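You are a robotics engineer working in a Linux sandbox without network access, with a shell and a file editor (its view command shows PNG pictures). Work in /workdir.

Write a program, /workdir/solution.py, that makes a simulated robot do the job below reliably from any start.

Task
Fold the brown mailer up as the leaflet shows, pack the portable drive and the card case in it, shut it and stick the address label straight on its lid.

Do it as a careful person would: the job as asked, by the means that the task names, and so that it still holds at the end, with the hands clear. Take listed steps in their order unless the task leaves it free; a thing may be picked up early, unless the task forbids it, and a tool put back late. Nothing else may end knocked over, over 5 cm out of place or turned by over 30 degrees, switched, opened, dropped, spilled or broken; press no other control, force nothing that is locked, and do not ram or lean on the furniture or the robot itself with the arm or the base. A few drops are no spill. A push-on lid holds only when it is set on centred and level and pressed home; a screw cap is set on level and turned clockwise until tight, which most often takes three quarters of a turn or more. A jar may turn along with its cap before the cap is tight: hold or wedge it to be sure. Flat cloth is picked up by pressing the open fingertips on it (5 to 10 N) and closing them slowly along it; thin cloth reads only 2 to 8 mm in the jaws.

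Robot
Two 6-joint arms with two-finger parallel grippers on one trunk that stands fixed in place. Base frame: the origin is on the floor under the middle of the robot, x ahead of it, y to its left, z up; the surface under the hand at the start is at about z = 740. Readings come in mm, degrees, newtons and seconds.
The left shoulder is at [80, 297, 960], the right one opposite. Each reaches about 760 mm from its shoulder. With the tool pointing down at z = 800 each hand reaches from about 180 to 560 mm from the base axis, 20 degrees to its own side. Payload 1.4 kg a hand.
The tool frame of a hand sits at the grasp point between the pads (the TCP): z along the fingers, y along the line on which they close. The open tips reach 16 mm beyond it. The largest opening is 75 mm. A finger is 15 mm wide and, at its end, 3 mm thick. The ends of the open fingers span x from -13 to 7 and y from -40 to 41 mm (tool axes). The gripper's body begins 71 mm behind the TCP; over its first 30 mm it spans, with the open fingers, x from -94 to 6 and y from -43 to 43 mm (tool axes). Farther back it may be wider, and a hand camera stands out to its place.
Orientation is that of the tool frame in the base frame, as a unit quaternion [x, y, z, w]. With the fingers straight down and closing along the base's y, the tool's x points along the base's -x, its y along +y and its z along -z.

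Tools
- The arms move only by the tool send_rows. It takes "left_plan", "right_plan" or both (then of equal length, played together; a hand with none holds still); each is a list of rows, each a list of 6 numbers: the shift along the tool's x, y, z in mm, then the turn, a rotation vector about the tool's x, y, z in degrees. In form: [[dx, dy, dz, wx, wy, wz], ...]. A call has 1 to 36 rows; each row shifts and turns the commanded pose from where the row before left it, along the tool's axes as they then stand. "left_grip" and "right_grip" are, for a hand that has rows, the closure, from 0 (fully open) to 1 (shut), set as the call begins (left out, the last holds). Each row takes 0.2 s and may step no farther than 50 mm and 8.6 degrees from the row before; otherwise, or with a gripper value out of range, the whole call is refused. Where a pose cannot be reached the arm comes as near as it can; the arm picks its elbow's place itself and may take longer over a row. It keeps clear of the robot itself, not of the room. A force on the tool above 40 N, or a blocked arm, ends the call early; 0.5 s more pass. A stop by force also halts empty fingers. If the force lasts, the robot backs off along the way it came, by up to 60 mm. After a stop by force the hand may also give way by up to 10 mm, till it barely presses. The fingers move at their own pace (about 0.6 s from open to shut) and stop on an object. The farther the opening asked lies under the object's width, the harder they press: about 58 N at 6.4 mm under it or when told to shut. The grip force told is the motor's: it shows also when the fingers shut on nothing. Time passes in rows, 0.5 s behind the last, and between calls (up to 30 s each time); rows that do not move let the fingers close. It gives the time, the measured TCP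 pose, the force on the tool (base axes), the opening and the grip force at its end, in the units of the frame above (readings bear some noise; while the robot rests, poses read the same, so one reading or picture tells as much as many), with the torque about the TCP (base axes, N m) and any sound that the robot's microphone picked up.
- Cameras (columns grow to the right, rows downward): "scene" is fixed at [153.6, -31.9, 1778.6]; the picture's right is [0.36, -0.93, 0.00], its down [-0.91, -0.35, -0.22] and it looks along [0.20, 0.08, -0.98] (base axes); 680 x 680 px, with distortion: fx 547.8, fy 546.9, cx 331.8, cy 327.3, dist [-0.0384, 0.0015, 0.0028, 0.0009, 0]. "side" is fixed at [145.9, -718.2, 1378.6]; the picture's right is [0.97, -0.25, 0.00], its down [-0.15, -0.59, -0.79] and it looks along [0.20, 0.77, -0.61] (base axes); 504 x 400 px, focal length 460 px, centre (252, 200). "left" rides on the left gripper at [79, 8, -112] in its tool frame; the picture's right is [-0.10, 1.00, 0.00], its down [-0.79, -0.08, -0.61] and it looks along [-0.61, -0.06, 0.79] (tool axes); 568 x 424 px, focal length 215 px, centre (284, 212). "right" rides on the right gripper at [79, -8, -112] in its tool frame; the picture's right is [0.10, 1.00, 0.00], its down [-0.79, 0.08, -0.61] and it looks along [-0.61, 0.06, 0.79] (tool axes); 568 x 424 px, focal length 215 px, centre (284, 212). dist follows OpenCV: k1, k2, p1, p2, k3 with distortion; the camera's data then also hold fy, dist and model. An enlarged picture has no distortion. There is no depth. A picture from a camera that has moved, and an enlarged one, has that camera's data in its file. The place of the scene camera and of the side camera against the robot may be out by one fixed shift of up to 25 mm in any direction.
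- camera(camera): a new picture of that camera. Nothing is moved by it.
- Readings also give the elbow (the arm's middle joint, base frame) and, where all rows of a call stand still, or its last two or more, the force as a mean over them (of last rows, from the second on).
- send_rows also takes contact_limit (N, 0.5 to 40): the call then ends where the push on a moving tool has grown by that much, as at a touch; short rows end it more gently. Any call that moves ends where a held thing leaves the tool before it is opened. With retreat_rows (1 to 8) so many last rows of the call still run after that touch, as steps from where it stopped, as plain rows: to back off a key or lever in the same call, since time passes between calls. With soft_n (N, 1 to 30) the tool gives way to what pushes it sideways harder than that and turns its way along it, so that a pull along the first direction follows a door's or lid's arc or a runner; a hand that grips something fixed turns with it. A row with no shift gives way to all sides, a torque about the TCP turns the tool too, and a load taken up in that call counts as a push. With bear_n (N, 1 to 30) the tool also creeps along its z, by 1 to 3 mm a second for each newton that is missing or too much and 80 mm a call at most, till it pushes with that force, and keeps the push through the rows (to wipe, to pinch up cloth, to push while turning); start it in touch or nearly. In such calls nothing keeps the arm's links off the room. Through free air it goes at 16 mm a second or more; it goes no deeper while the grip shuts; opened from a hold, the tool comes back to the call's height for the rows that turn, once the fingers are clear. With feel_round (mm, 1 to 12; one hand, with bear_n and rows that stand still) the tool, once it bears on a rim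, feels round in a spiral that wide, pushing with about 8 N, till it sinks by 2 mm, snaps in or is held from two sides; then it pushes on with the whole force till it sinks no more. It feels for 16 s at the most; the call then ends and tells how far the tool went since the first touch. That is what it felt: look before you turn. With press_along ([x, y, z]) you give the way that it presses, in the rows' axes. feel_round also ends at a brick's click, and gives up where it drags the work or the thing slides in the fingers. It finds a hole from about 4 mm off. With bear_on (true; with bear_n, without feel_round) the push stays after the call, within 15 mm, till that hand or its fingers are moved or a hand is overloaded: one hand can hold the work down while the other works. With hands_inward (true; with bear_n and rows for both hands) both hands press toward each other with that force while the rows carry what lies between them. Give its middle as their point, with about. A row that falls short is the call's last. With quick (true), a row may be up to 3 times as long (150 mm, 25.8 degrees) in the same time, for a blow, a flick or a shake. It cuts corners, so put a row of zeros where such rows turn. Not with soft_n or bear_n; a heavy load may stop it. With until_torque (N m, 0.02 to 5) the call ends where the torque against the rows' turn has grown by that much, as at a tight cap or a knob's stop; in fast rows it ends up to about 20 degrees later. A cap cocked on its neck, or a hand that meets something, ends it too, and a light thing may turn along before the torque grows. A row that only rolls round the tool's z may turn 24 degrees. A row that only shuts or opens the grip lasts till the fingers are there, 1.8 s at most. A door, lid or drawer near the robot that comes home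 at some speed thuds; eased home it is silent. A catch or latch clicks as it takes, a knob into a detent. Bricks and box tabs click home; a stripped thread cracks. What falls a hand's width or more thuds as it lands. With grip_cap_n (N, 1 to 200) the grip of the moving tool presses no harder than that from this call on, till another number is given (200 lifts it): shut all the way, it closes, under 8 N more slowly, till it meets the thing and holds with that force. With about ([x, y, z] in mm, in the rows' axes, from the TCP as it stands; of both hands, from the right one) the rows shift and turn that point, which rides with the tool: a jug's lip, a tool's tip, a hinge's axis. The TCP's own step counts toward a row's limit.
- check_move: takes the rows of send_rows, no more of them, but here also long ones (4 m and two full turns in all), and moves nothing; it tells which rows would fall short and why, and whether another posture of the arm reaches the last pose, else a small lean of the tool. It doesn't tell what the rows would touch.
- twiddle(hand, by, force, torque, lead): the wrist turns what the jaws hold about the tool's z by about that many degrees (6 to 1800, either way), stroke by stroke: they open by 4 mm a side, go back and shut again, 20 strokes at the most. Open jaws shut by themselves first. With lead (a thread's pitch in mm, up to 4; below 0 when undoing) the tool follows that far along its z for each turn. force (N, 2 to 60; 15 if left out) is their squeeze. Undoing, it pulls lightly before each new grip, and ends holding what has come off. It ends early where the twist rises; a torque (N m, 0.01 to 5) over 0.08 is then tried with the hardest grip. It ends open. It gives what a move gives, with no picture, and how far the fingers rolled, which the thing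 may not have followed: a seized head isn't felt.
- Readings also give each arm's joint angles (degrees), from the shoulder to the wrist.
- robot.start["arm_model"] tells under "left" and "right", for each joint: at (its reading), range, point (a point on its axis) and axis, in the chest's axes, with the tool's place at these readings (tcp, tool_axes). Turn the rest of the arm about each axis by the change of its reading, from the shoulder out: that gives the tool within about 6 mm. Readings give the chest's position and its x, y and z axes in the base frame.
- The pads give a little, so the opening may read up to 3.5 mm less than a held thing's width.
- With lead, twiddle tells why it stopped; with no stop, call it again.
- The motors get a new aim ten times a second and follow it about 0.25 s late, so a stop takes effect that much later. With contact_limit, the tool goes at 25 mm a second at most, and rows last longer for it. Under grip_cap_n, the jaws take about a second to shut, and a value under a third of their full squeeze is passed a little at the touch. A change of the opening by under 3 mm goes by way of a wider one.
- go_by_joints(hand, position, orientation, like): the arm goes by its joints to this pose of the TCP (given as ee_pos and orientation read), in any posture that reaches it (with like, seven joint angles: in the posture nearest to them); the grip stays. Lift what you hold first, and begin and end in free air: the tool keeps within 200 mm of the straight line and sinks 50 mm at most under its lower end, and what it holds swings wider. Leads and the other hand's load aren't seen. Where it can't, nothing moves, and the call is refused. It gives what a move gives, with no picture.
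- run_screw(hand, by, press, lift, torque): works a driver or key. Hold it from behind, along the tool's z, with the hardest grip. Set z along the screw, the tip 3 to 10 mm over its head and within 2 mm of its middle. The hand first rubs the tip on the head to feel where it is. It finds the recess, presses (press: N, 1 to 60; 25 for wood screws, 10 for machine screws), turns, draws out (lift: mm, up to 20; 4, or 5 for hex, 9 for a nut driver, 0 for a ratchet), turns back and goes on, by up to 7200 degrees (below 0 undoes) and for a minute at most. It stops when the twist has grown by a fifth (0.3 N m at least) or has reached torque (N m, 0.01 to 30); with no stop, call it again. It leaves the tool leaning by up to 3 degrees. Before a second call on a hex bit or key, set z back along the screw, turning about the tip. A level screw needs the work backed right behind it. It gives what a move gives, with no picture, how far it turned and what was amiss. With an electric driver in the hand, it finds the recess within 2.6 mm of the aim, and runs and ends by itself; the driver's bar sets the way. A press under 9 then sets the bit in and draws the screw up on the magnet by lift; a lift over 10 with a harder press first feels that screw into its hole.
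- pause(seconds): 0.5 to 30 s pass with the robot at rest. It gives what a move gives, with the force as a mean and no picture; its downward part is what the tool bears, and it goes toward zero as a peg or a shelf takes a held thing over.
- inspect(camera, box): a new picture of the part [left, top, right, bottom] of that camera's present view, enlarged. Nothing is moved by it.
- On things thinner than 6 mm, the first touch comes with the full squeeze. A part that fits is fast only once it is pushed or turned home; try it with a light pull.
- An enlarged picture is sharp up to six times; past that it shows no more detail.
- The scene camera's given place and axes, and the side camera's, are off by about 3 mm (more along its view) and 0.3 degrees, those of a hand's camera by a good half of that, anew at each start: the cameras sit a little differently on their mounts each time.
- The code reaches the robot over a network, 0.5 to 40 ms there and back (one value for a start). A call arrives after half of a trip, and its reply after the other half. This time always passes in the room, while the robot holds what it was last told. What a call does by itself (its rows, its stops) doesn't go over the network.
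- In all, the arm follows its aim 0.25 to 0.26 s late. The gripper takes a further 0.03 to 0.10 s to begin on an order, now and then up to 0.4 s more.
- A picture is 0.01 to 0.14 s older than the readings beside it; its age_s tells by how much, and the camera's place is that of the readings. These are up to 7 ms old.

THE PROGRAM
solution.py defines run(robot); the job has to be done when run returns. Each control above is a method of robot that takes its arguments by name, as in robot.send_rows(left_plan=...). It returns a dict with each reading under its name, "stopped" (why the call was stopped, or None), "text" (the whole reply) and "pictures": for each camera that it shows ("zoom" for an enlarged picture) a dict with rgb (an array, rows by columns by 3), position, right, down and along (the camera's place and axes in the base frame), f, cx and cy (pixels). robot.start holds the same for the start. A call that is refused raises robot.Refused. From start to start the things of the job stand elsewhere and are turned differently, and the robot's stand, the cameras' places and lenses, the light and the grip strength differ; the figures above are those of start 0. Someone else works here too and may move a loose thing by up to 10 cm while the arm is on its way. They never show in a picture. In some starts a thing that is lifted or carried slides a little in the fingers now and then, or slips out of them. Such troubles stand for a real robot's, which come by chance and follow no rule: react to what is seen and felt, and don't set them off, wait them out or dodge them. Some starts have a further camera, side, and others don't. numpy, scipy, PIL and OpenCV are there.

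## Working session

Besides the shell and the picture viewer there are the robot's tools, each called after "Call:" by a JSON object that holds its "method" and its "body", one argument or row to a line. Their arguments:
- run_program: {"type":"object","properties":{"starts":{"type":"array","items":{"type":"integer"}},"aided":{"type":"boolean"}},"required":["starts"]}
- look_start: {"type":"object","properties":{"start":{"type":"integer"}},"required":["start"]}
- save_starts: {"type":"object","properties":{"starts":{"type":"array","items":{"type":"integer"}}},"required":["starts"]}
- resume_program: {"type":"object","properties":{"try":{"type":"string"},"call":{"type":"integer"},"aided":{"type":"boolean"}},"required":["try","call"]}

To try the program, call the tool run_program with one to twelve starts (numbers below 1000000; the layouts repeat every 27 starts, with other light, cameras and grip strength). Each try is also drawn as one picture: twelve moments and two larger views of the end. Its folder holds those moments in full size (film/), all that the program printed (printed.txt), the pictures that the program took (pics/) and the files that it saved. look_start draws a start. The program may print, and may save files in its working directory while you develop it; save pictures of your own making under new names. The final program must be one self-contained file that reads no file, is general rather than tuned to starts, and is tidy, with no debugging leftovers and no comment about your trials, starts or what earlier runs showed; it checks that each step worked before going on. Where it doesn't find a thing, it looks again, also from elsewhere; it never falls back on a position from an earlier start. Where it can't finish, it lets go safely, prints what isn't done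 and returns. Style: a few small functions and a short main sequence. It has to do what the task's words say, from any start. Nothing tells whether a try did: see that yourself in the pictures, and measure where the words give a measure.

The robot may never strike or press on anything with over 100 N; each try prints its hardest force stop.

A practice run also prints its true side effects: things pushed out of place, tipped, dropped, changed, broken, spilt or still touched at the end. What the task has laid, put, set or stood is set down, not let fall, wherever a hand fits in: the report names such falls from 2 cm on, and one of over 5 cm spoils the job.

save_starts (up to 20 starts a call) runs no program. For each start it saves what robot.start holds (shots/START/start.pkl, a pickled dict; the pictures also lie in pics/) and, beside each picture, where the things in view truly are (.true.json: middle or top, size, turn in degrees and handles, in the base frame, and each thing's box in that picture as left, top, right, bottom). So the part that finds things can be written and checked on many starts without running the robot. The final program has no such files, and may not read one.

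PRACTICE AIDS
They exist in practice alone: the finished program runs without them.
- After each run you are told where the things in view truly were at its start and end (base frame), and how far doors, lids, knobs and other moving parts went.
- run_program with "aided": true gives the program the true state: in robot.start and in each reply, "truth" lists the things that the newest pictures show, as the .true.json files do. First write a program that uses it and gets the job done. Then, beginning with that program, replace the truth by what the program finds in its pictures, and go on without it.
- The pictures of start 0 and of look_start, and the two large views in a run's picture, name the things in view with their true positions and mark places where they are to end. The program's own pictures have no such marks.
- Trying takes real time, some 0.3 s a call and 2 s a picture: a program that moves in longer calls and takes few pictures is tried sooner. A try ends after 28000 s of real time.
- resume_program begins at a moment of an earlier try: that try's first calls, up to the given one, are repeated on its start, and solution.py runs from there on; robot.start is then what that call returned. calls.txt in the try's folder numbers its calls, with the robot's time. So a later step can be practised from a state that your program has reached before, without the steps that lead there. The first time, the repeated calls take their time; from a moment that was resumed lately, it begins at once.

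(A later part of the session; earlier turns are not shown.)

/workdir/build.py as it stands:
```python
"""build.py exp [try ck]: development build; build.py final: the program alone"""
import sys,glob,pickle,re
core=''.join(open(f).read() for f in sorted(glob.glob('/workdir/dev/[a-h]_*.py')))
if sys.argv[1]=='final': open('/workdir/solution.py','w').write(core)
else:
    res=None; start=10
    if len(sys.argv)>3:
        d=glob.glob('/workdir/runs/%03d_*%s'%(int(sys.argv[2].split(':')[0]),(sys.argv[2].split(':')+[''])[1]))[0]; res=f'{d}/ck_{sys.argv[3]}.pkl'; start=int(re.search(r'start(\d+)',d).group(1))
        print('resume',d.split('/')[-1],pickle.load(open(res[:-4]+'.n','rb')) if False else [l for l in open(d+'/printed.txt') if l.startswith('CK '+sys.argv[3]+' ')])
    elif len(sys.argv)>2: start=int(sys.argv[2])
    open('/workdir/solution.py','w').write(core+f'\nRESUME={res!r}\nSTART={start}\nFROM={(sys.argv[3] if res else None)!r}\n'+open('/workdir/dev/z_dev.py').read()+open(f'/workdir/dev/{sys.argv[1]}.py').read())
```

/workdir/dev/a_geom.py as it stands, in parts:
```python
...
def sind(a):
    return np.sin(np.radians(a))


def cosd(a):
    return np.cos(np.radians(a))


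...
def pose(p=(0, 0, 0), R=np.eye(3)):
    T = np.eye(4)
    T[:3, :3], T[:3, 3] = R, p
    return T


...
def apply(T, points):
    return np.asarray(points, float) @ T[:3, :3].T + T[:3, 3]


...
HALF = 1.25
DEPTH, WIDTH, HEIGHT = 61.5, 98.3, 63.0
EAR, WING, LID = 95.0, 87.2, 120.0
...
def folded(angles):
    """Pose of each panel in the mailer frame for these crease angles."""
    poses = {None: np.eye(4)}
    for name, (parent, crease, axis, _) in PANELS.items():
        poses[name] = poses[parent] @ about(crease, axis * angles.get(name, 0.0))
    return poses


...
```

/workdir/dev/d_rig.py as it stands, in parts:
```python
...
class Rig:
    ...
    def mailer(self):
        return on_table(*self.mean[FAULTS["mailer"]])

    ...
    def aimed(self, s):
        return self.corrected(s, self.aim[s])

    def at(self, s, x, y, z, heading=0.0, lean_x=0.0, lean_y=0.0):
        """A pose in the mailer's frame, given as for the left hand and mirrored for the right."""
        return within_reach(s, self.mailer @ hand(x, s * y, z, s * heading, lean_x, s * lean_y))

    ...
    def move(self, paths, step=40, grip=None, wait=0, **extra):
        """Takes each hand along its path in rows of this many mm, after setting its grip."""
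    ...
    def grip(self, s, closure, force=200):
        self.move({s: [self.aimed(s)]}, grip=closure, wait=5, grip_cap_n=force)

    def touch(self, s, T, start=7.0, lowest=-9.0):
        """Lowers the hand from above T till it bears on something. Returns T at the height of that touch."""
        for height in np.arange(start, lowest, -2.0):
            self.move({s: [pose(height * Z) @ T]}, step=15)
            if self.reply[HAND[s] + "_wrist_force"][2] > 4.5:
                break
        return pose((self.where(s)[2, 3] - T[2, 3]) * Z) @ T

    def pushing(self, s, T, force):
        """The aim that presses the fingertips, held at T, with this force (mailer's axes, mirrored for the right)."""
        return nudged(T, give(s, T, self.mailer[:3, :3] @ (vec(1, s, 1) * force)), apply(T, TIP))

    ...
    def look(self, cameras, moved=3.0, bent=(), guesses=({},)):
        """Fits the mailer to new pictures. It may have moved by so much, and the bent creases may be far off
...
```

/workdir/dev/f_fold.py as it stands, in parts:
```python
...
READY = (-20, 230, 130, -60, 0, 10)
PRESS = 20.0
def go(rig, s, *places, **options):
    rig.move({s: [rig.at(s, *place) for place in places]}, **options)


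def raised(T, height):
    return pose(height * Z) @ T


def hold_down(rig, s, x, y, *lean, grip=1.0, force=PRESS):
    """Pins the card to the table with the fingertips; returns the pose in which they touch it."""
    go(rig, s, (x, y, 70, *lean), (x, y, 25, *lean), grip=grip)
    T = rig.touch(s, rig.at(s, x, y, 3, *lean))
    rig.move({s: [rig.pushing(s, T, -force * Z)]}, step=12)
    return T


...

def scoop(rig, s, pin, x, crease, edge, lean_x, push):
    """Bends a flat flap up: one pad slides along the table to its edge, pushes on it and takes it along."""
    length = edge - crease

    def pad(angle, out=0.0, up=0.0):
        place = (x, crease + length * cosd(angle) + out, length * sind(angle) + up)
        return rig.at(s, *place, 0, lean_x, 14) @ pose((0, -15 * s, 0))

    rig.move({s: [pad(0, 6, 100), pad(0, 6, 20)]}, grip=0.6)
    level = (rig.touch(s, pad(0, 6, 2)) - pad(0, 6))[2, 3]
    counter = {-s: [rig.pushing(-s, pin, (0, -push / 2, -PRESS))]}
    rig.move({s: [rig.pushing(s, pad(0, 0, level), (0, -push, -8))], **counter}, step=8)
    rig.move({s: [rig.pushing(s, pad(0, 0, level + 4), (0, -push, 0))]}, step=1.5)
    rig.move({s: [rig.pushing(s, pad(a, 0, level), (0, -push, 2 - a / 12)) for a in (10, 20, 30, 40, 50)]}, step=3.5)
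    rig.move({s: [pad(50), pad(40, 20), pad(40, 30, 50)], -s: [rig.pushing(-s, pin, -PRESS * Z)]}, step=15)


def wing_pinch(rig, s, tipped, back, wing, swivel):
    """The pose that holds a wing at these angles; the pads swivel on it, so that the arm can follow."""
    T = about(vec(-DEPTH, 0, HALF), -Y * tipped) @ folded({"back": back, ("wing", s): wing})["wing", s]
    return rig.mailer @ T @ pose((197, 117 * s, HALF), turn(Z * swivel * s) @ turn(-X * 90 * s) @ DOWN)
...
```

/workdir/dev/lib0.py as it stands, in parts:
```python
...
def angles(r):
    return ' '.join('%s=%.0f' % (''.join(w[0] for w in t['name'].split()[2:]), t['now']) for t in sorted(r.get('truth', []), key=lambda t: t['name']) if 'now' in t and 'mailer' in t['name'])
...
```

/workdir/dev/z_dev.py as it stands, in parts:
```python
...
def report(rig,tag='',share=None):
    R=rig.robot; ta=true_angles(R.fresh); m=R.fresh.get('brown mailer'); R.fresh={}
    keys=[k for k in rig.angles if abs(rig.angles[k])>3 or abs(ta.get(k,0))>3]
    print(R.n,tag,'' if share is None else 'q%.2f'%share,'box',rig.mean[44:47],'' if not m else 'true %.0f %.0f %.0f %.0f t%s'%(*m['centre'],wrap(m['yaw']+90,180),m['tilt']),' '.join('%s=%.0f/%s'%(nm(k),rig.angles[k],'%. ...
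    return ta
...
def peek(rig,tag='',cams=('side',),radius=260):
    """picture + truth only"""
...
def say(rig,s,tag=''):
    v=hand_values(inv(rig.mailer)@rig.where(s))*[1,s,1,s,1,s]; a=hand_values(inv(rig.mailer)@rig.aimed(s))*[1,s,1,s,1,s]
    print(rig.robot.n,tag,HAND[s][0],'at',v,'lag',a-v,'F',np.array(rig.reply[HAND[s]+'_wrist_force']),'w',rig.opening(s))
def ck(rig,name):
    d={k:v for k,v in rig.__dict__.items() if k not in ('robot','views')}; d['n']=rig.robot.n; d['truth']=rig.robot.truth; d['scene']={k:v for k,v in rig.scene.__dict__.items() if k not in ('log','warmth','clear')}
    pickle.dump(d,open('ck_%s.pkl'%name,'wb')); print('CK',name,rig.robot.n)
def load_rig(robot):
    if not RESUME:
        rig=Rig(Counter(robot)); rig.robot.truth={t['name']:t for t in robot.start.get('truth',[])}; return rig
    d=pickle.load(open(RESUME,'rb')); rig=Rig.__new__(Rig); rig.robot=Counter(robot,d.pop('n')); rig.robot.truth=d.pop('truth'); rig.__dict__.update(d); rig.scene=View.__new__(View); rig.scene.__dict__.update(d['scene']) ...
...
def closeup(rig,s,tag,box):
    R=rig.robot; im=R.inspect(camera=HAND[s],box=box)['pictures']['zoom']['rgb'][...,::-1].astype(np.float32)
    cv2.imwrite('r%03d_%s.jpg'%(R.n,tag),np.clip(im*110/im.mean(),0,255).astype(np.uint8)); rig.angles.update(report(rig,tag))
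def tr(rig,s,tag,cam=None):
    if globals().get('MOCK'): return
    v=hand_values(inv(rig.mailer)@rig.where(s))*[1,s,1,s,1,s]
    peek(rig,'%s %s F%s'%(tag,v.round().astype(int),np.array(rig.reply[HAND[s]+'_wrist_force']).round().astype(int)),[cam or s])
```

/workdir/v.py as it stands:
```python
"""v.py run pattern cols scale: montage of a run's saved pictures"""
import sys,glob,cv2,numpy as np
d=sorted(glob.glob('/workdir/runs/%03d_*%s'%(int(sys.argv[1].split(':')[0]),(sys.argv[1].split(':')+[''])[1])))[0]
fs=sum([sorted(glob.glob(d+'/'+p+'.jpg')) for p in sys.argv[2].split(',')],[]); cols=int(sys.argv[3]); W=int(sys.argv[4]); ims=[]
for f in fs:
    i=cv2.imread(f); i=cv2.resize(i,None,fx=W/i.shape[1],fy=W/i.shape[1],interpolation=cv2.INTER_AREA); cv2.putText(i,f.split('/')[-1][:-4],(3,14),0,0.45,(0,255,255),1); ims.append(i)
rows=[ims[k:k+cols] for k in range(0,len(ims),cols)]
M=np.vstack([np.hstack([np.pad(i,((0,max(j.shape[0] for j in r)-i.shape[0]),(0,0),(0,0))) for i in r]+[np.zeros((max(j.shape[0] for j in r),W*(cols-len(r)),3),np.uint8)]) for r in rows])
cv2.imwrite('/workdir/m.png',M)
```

```bash
cd /workdir; cat > dev/x6.py <<'E'
BACK_EAR=((-18,17,0,5,45),(0,17,0,5,45),(30,17,0,0,48),(60,17,-5,-16,48),(90,16,-15,-30,40),(120,13,-15,-34,30),(145,10,-15,-38,20),(162,9,-15,-40,12))
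def push_back_ear(rig,s):
    def finger(e,h,*lean):
        T=folded({**rig.angles,('back ear',s):e})['back ear',s]
        tip=apply(T,(DEPTH+h,s*(EAR+44),HALF-4))*[1,s,1]
        return rig.at(s,*tip,*lean)
    way=[finger(*w) for w in BACK_EAR]
    rig.move({s:[raised(pose(rig.mailer[:3,1]*50*s)@way[0],50),way[0]]},grip=1)
    for w,T in zip(BACK_EAR[1:],way[1:]):
        rig.move({s:[T]},step=8)
        if w[0]>80: tr(rig,s,str(w[0]))
    rig.move({s:way[-2:2:-1]+[raised(pose(rig.mailer[:3,1]*30*s)@way[3],60)]},step=15)
def turn_front_ear(rig,s):
    def pinch(e):
        return rig.mailer@folded({**rig.angles,('front ear',s):e})['front ear',s]@pose((-DEPTH-46,s*(EAR+42),HALF),np.array([[0,0,1],[-s,0,0],[0,-s,0.]]))
    way={e:pinch(e) for e in (0,28,55,82,110,135,162)}
    T=pose(way[0][:3,3],way[28][:3,:3])
    rig.move({s:[raised(T,70),T]},grip=0.55,step=25); tr(rig,s,'astride')
    rig.move({s:[way[28]]},step=10); rig.grip(s,1,force=12); tr(rig,s,'pinched')
    for e in (55,82,110,135,162):
        rig.move({s:[way[e]]},step=12)
        if e>100: tr(rig,s,str(e))
    rig.move({s:[way[e] for e in (135,110,82)]},step=12); rig.grip(s,0.75); rig.move({s:[raised(way[82],70)]})
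def roll(rig,s):
    def finger(outer,th,w,ly,push=0):
        T=folded({('outer',s):outer,('top',s):th/2,('inner',s):th/2})['inner',s]
        p=apply(T,(0,s*216,HALF-2.5))*[1,s,1]
        return rig.pushing(s,rig.at(s,*p,0,-25,ly),T[:3,2]*[1,s,1]*push)@pose((0,s*(w/2+1.25),0))
    T=finger(10,0,0,62)
    rig.move({s:[raised(pose(rig.mailer[:3,1]*45*s)@T,70),pose(rig.mailer[:3,1]*40*s)@T,T]},grip=1); tr(rig,s,'under','side')
    for a in ((22,0,0,62),(45,0,0,52),(70,0,0,35),(88,0,0,20)): rig.move({s:[finger(*a)]},step=10)
    tr(rig,s,'up','sidez'); ck(rig,'up')
    for a in ((88,0,35,18),(90,0,70,15),(94,15,70,15,3),(94,30,70,15,3),(94,45,70,15,3),(94,60,70,15,3),(93,75,68,15,3),(92,90,62,12,3),(90,105,57,10),(90,120,52,8),(90,135,44,5),(90,150,34,3),(90,165,22,1),(90,180,10,0)):
        rig.move({s:[finger(*a)]},step=10,grip=1-a[2]/75,grip_cap_n=200); tr(rig,s,str(a[1]),'sidez' if a[1]%30 else s)
    rig.grip(s,1); tr(rig,s,'squeezed'); ck(rig,'squeezed')
    rig.grip(s,0.6); rig.move({s:[rig.aimed(s)@pose((0,0,-90))]})
def run(robot):
    rig=load_rig(robot); s=1
    go(rig,s,READY)
    push_back_ear(rig,s)
    rig.look([s,'scene'],bent=['back',('back ear',s)],guesses=({('back ear',s):80},)); ck(rig,'be')
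    go(rig,s,READY)
    turn_front_ear(rig,s)
    rig.move({-s:[raised(rig.aimed(-s),15),raised(rig.aimed(-s),80)]},step=15)
    rig.look([s,'scene'],bent=['front',('front ear',s)],guesses=({('front ear',s):80},)); ck(rig,'fe')
    go(rig,s,READY); go(rig,-s,(-30,150,130,0,-25,25))
    pin=hold_down(rig,-s,0,45,0,-28,25)
    scoop(rig,s,pin,0,WIDTH,228.3,-20,12)
    rig.look([s,'scene'],bent=[('outer',s)],guesses=({('outer',s):22},{})); ck(rig,'scooped')
    roll(rig,s)
    rig.look([s,'scene'],bent=['front','back'],guesses=({('outer',s):90,('top',s):90,('inner',s):90,('front ear',s):90,('back ear',s):90,'front':85,'back':85},)); ck(rig,'rolled')
    peek(rig,'end',['sidez'])
E
python3 build.py x6 44 front; python3 dev/mock.py
```

```text
resume 044_start10 ['CK front 142\n']
CK be 152
CK fe 165
CK scooped 176
  NEAR roll 733 {'tablel': 5}
  NEAR roll 734 {'tablel': 13}
CK up 181
CK squeezed 196
CK rolled 198
mock ok: 94 s, 56 calls
```

```bash
cd /workdir; sed -i 's/T=finger(10,0,0,62)/T=finger(14,0,0,54)/; s/((22,0,0,62),(45,0,0,52)/((22,0,0,54),(45,0,0,48)/' dev/x6.py; python3 build.py x6 44 front; python3 dev/mock.py
```

```text
resume 044_start10 ['CK front 142\n']
CK be 152
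CK fe 165
CK scooped 176
CK up 181
CK squeezed 196
CK rolled 198
mock ok: 94 s, 56 calls
```

Call:
{"method": "resume_program", "body": {
  "try": "044_start10",
  "call": 142,
  "aided": true
}}

```text
start 10: the program ran to its end; ended at 271 s after 100 calls; force stops 0; side effects: rp box is still touched; picture: runs/045_start10/film.png
truly, at the start (base frame, mm): brown mailer middle [397.0, -44.0, 741.0], turned -90.0 degrees; portable drive middle [362.0, 283.0, 749.0], turned -15.0 degrees; brown mailer inside top [401.0, -44.0, 743.0], turned -90.0 degrees; card case middle [584.0, 210.0, 748.0], turned 147.0 degrees; address label middle [527.0, -394.0, 815.0], turned -88.0 degrees; brown mailer right front ear middle [304.0, -166.0, 741.0], turned to -0.0 degrees (shut 90.0, open 0.0); brown mailer front wall middle [304.0, -44.0, 741.0], turned to 0.0 degrees (shut 90.0, open 0.0); brown mailer right outer wall middle [396.0, -174.0, 741.0], turned to 0.0 degrees (shut 90.0, open 0.0); brown mailer right wall top middle [396.0, -209.0, 741.0], turned to 0.0 degrees (shut 90.0, open 0.0); brown mailer right inner wall middle [395.0, -243.0, 741.0], turned to 0.0 degrees (shut 90.0, open 0.0); brown mailer right back ear middle [488.0, -167.0, 741.0], turned to 0.0 degrees (shut 90.0, open 0.0); brown mailer back wall middle [490.0, -45.0, 741.0], turned to -0.0 degrees (shut 90.0, open 0.0); brown mailer left front ear middle [306.0, 79.0, 741.0], turned to -0.0 degrees (shut 90.0, open 0.0); brown mailer left outer wall middle [397.0, 86.0, 741.0], turned to 0.0 degrees (shut 90.0, open 0.0); brown mailer left wall top middle [397.0, 121.0, 741.0], turned to 0.0 degrees (shut 90.0, open 0.0); brown mailer right lid wing middle [581.0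, -156.0, 741.0], turned to 0.0 degrees (shut 90.0, open 0.0)
truly, at the end (base frame, mm): brown mailer middle [408.0, -57.0, 741.0], turned -94.0 degrees; portable drive middle [362.0, 283.0, 749.0], turned -15.0 degrees; brown mailer inside top [412.0, -58.0, 743.0], turned -94.0 degrees; card case middle [584.0, 210.0, 748.0], turned 147.0 degrees; address label middle [527.0, -394.0, 815.0], turned -88.0 degrees; brown mailer left front ear middle [367.0, 50.0, 779.0], turned to 70.6 degrees (shut 90.0, open 0.0); brown mailer right outer wall middle [399.0, -187.0, 742.0], turned to 0.0 degrees (shut 90.0, open 0.0); brown mailer front wall middle [335.0, -53.0, 771.0], turned to 69.7 degrees (shut 90.0, open 0.0); brown mailer back wall middle [482.0, -62.0, 770.0], turned to 65.3 degrees (shut 90.0, open 0.0); brown mailer right front ear middle [328.0, -175.0, 770.0], turned to -1.0 degrees (shut 90.0, open 0.0); brown mailer right back ear middle [474.0, -184.0, 769.0], turned to -0.6 degrees (shut 90.0, open 0.0); brown mailer right wall top middle [397.0, -222.0, 742.0], turned to -0.1 degrees (shut 90.0, open 0.0); brown mailer left back ear middle [465.0, 45.0, 779.0], turned to 66.8 degrees (shut 90.0, open 0.0); brown mailer left outer wall middle [416.0, 72.0, 742.0], turned to 0.2 degrees (shut 90.0, open 0.0); brown mailer left wall top middle [418.0, 107.0, 742.0], turned to -1.6 degrees (shut 90.0, open 0.0); brown mailer left lid wing middle [514.0, 45.0, 859.0], turned to 21.3 degrees (shut 90.0, open 0.0)
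truly, parts that move: brown mailer right front ear turns from 90 (shut) to 0 (open) degrees: -0 at the start, -14.1 to 0.7 on the way, -1 at the end; brown mailer front wall turns from 90 (shut) to 0 (open) degrees: 0 at the start, 0 to 143.2 on the way, 69.7 at the end; brown mailer right outer wall turns from 90 (shut) to 0 (open) degrees: 0 at the start, -2.3 to 2.1 on the way, 0 at the end; brown mailer right wall top turns from 90 (shut) to 0 (open) degrees: 0 at the start, -0.5 to 0.6 on the way, -0.1 at the end; brown mailer right inner wall turns from 90 (shut) to 0 (open) degrees: 0 at the start, 0 to 1.2 on the way, 0.2 at the end; brown mailer right back ear turns from 90 (shut) to 0 (open) degrees: 0 at the start, -1.2 to 0 on the way, -0.6 at the end; brown mailer back wall turns from 90 (shut) to 0 (open) degrees: -0 at the start, -0 to 72.8 on the way, 65.3 at the end; brown mailer left front ear turns from 90 (shut) to 0 (open) degrees: -0 at the start, -14.1 to 160.4 on the way, 70.6 at the end
58.2  -3.5] true 407 -58 741 -4 t0 front=80/80 back=65/65 lid=6/? feL=82/82 beL=85/85 wL=21/21
211 0 [  1 134 109   0 -25  15] F[-2  0 -1]  box [405.8 -58.2  -3.5] true 407 -58 741 -4 t0 front=80/80 back=65/65 lid=6/? feL=82/82 beL=85/85 wL=21/21
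213 15 [  0 105 108   0 -25  17] F[-1  1  0]  box [405.8 -58.2  -3.5] true 407 -57 741 -4 t0 front=80/80 back=65/65 lid=6/? feL=82/82 beL=85/85 wL=21/21
215 30 [ -1  95 102   0 -25  17] F[0 0 0]  box [405.8 -58.2  -3.5] true 407 -57 741 -4 t0 front=80/80 back=65/65 lid=6/? feL=82/82 beL=85/85 wL=21/21
217 45 [ -2  86  92   0 -24  16] F[1 0 1]  box [405.8 -58.2  -3.5] true 407 -57 741 -4 t0 front=80/80 back=65/65 lid=6/? feL=82/82 beL=85/85 wL=21/21
219 60 [ -2  81  81   0 -24  15] F[0 0 0]  box [405.8 -58.2  -3.5] true 407 -57 741 -4 t0 front=80/80 back=65/65 lid=6/? feL=82/82 beL=85/85 wL=21/21
221 75 [ -3  79  70   0 -24  15] F[-1  0  1]  box [405.8 -58.2  -3.5] true 407 -57 741 -4 t0 front=80/80 back=65/65 lid=6/? feL=82/82 beL=85/85 wL=21/21
223 90 [ -3  77  60  -1 -24  11] F[0 1 0]  box [405.8 -58.2  -3.5] true 408 -57 741 -4 t0 front=80/80 back=65/65 lid=6/? feL=82/82 beL=85/85 wL=21/21
225 105 [  0  74  53  -1 -25  10] F[-1  1  0]  box [405.8 -58.2  -3.5] true 408 -57 741 -4 t0 front=80/80 back=65/65 lid=6/? feL=82/82 beL=85/85 wL=21/21
227 120 [  0  76  42   0 -25   8] F[-2  0  0]  box [405.8 -58.2  -3.5] true 408 -57 741 -4 t0 front=80/80 back=65/65 lid=6/? feL=82/82 beL=85/85 wL=21/21
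229 135 [  2  78  34   0 -26   5] F[0 0 1]  box [405.8 -58.2  -3.5] true 408 -57 741 -4 t0 front=80/80 back=65/65 lid=6/? feL=82/82 beL=85/85 wL=21/21
231 150 [  4  83  29   0 -26   3] F[-2  3  7]  box [405.8 -58.2  -3.5] true 408 -57 741 -4 t0 front=80/82 back=65/66 lid=6/? feL=82/82 beL=85/81 wL=21/?
233 165 [ 10  87  24   0 -27   1] F[2 0 2]  box [405.8 -58.2  -3.5] true 408 -57 741 -4 t0 front=82/87 back=66/65 lid=6/? feL=82/84 beL=81/77 wL=21/?
235 180 [ 13  91  21   1 -28   1] F[2 0 5]  box [405.8 -58.2  -3.5] true 408 -57 741 -4 t0 front=87/90 back=65/65 lid=6/? feL=84/86 beL=77/76 wL=21/?
237 squeezed [ 13  91  21   1 -28   1] F[2 1 3]  box [405.8 -58.2  -3.5] true 408 -57 741 -4 t0 front=90/90 back=65/65 lid=6/? feL=86/91 beL=76/76 wL=21/?
CK squeezed 237
241 look[1, 'scene'] q0.37 box [405.8 -58.2  -3.5] true 408 -57 741 -4 t0 front=90/70 back=65/65 lid=6/? feL=91/71 beL=76/67 wL=21/21
CK rolled 241
242 end  box [405.8 -58.2  -3.5] true 408 -57 741 -4 t0 front=90/70 back=65/65 lid=6/? feL=91/71 beL=76/67 wL=21/21
```

```bash
cd /workdir; cat > p.sh <<'E'
#!/bin/bash
# p.sh RUN[:start] from to
r=${1%%:*}; s=""; [[ $1 == *:* ]] && s=${1##*:}
cat runs/$(printf %03d $r)_start*$s/printed.txt | sed 's/box \[[^]]*\]//; s/ [A-Za-z]*=-\?[0-9]*\/?//g; s/  */ /g' | sed -n "${2:-1},${3:-200}p" | cut -c1-${4:-190}
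E
chmod +x p.sh; ./p.sh 45 1 30
```

```text
149 90 [ 33 105 30 -13 -32 38] F[3 4 1] true 407 -58 746 -4 t2 feL=-14/-1 beL=-1/71 wL=3/30 feR=-14/-1
151 120 [ 27 80 23 -15 -34 29] F[0 1 0] true 407 -58 742 -4 t0 back=72/66 beL=71/119 wL=30/21
153 145 [ 36 64 18 -15 -38 19] F[-2 3 0] true 407 -58 742 -4 t0 back=66/66 beL=119/147 wL=21/21
155 162 [ 46 57 13 -15 -40 12] F[-3 3 2] true 407 -58 742 -4 t0 front=80/79 back=66/66 beL=147/165 wL=21/21
158 look[1, 'scene'] q0.88 true 407 -58 742 -4 t0 beL=85/85 wL=21/21
CK be 158
161 astride [-66 136 32 62 -10 0] F[-1 0 1] true 407 -58 742 -4 t0 front=80/79 beL=85/85
164 pinched [-52 135 32 62 -9 0] F[-3 2 1] true 407 -58 742 -4 t0 front=79/82 feL=-1/21 beL=85/85
168 110 [-30 81 38 -20 -11 0] F[-2 1 0] true 406 -58 743 -4 t1 front=82/79 feL=21/109 beL=85/85
170 135 [-39 65 36 -44 -10 0] F[-2 2 0] true 406 -58 744 -4 t0 front=79/80 back=66/65 feL=109/134 beL=85/85
172 162 [-56 54 32 -71 -10 0] F[ 2 -3 1] true 406 -58 742 -4 t0 front=80/79 back=65/65 feL=134/160 beL=85/85
178 look[1, 'scene'] q0.91 true 404 -60 742 -4 t0 front=80/80 feL=80/82 beL=85/85 wL=21/21
CK fe 178
200 look[1, 'scene'] q0.90 true 407 -58 741 -4 t0 front=80/80 back=65/65 feL=80/82 wL=21/21
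CK scooped 200
202 under [ -1 213 26 0 -25 54] F[ 1 0 -1] true 407 -58 741 -4 t0 front=80/80 back=65/65 feL=80/82 beL=85/85
207 up [ -1 105 118 -1 -25 21] F[-2 1 0] true 407 -58 741 -4 t0 front=80/80 back=65/65 feL=82/82 beL=85/85 wL=21/21
CK up 207
209 0 [ 0 121 112 0 -25 18] F[0 0 1] true 407 -58 741 -4 t0 front=80/80 back=65/65 feL=82/82 beL=85/85 wL=21/21
211 0 [ 1 134 109 0 -25 15] F[-2 0 -1] true 407 -58 741 -4 t0 front=80/80 back=65/65 feL=82/82 beL=85/85 wL=21/21
213 15 [ 0 105 108 0 -25 17] F[-1 1 0] true 407 -57 741 -4 t0 front=80/80 back=65/65 feL=82/82 beL=85/85 wL=21/21
215 30 [ -1 95 102 0 -25 17] F[0 0 0] true 407 -57 741 -4 t0 front=80/80 back=65/65 feL=82/82 beL=85/85 wL=21/21
217 45 [ -2 86 92 0 -24 16] F[1 0 1] true 407 -57 741 -4 t0 front=80/80 back=65/65 feL=82/82 beL=85/85 wL=21/21
219 60 [ -2 81 81 0 -24 15] F[0 0 0] true 407 -57 741 -4 t0 front=80/80 back=65/65 feL=82/82 beL=85/85 wL=21/21
221 75 [ -3 79 70 0 -24 15] F[-1 0 1] true 407 -57 741 -4 t0 front=80/80 back=65/65 feL=82/82 beL=85/85 wL=21/21
223 90 [ -3 77 60 -1 -24 11] F[0 1 0] true 408 -57 741 -4 t0 front=80/80 back=65/65 feL=82/82 beL=85/85 wL=21/21
225 105 [ 0 74 53 -1 -25 10] F[-1 1 0] true 408 -57 741 -4 t0 front=80/80 back=65/65 feL=82/82 beL=85/85 wL=21/21
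227 120 [ 0 76 42 0 -25 8] F[-2 0 0] true 408 -57 741 -4 t0 front=80/80 back=65/65 feL=82/82 beL=85/85 wL=21/21
229 135 [ 2 78 34 0 -26 5] F[0 0 1] true 408 -57 741 -4 t0 front=80/80 back=65/65 feL=82/82 beL=85/85 wL=21/21
231 150 [ 4 83 29 0 -26 3] F[-2 3 7] true 408 -57 741 -4 t0 front=80/82 back=65/66 feL=82/82 beL=85/81
```

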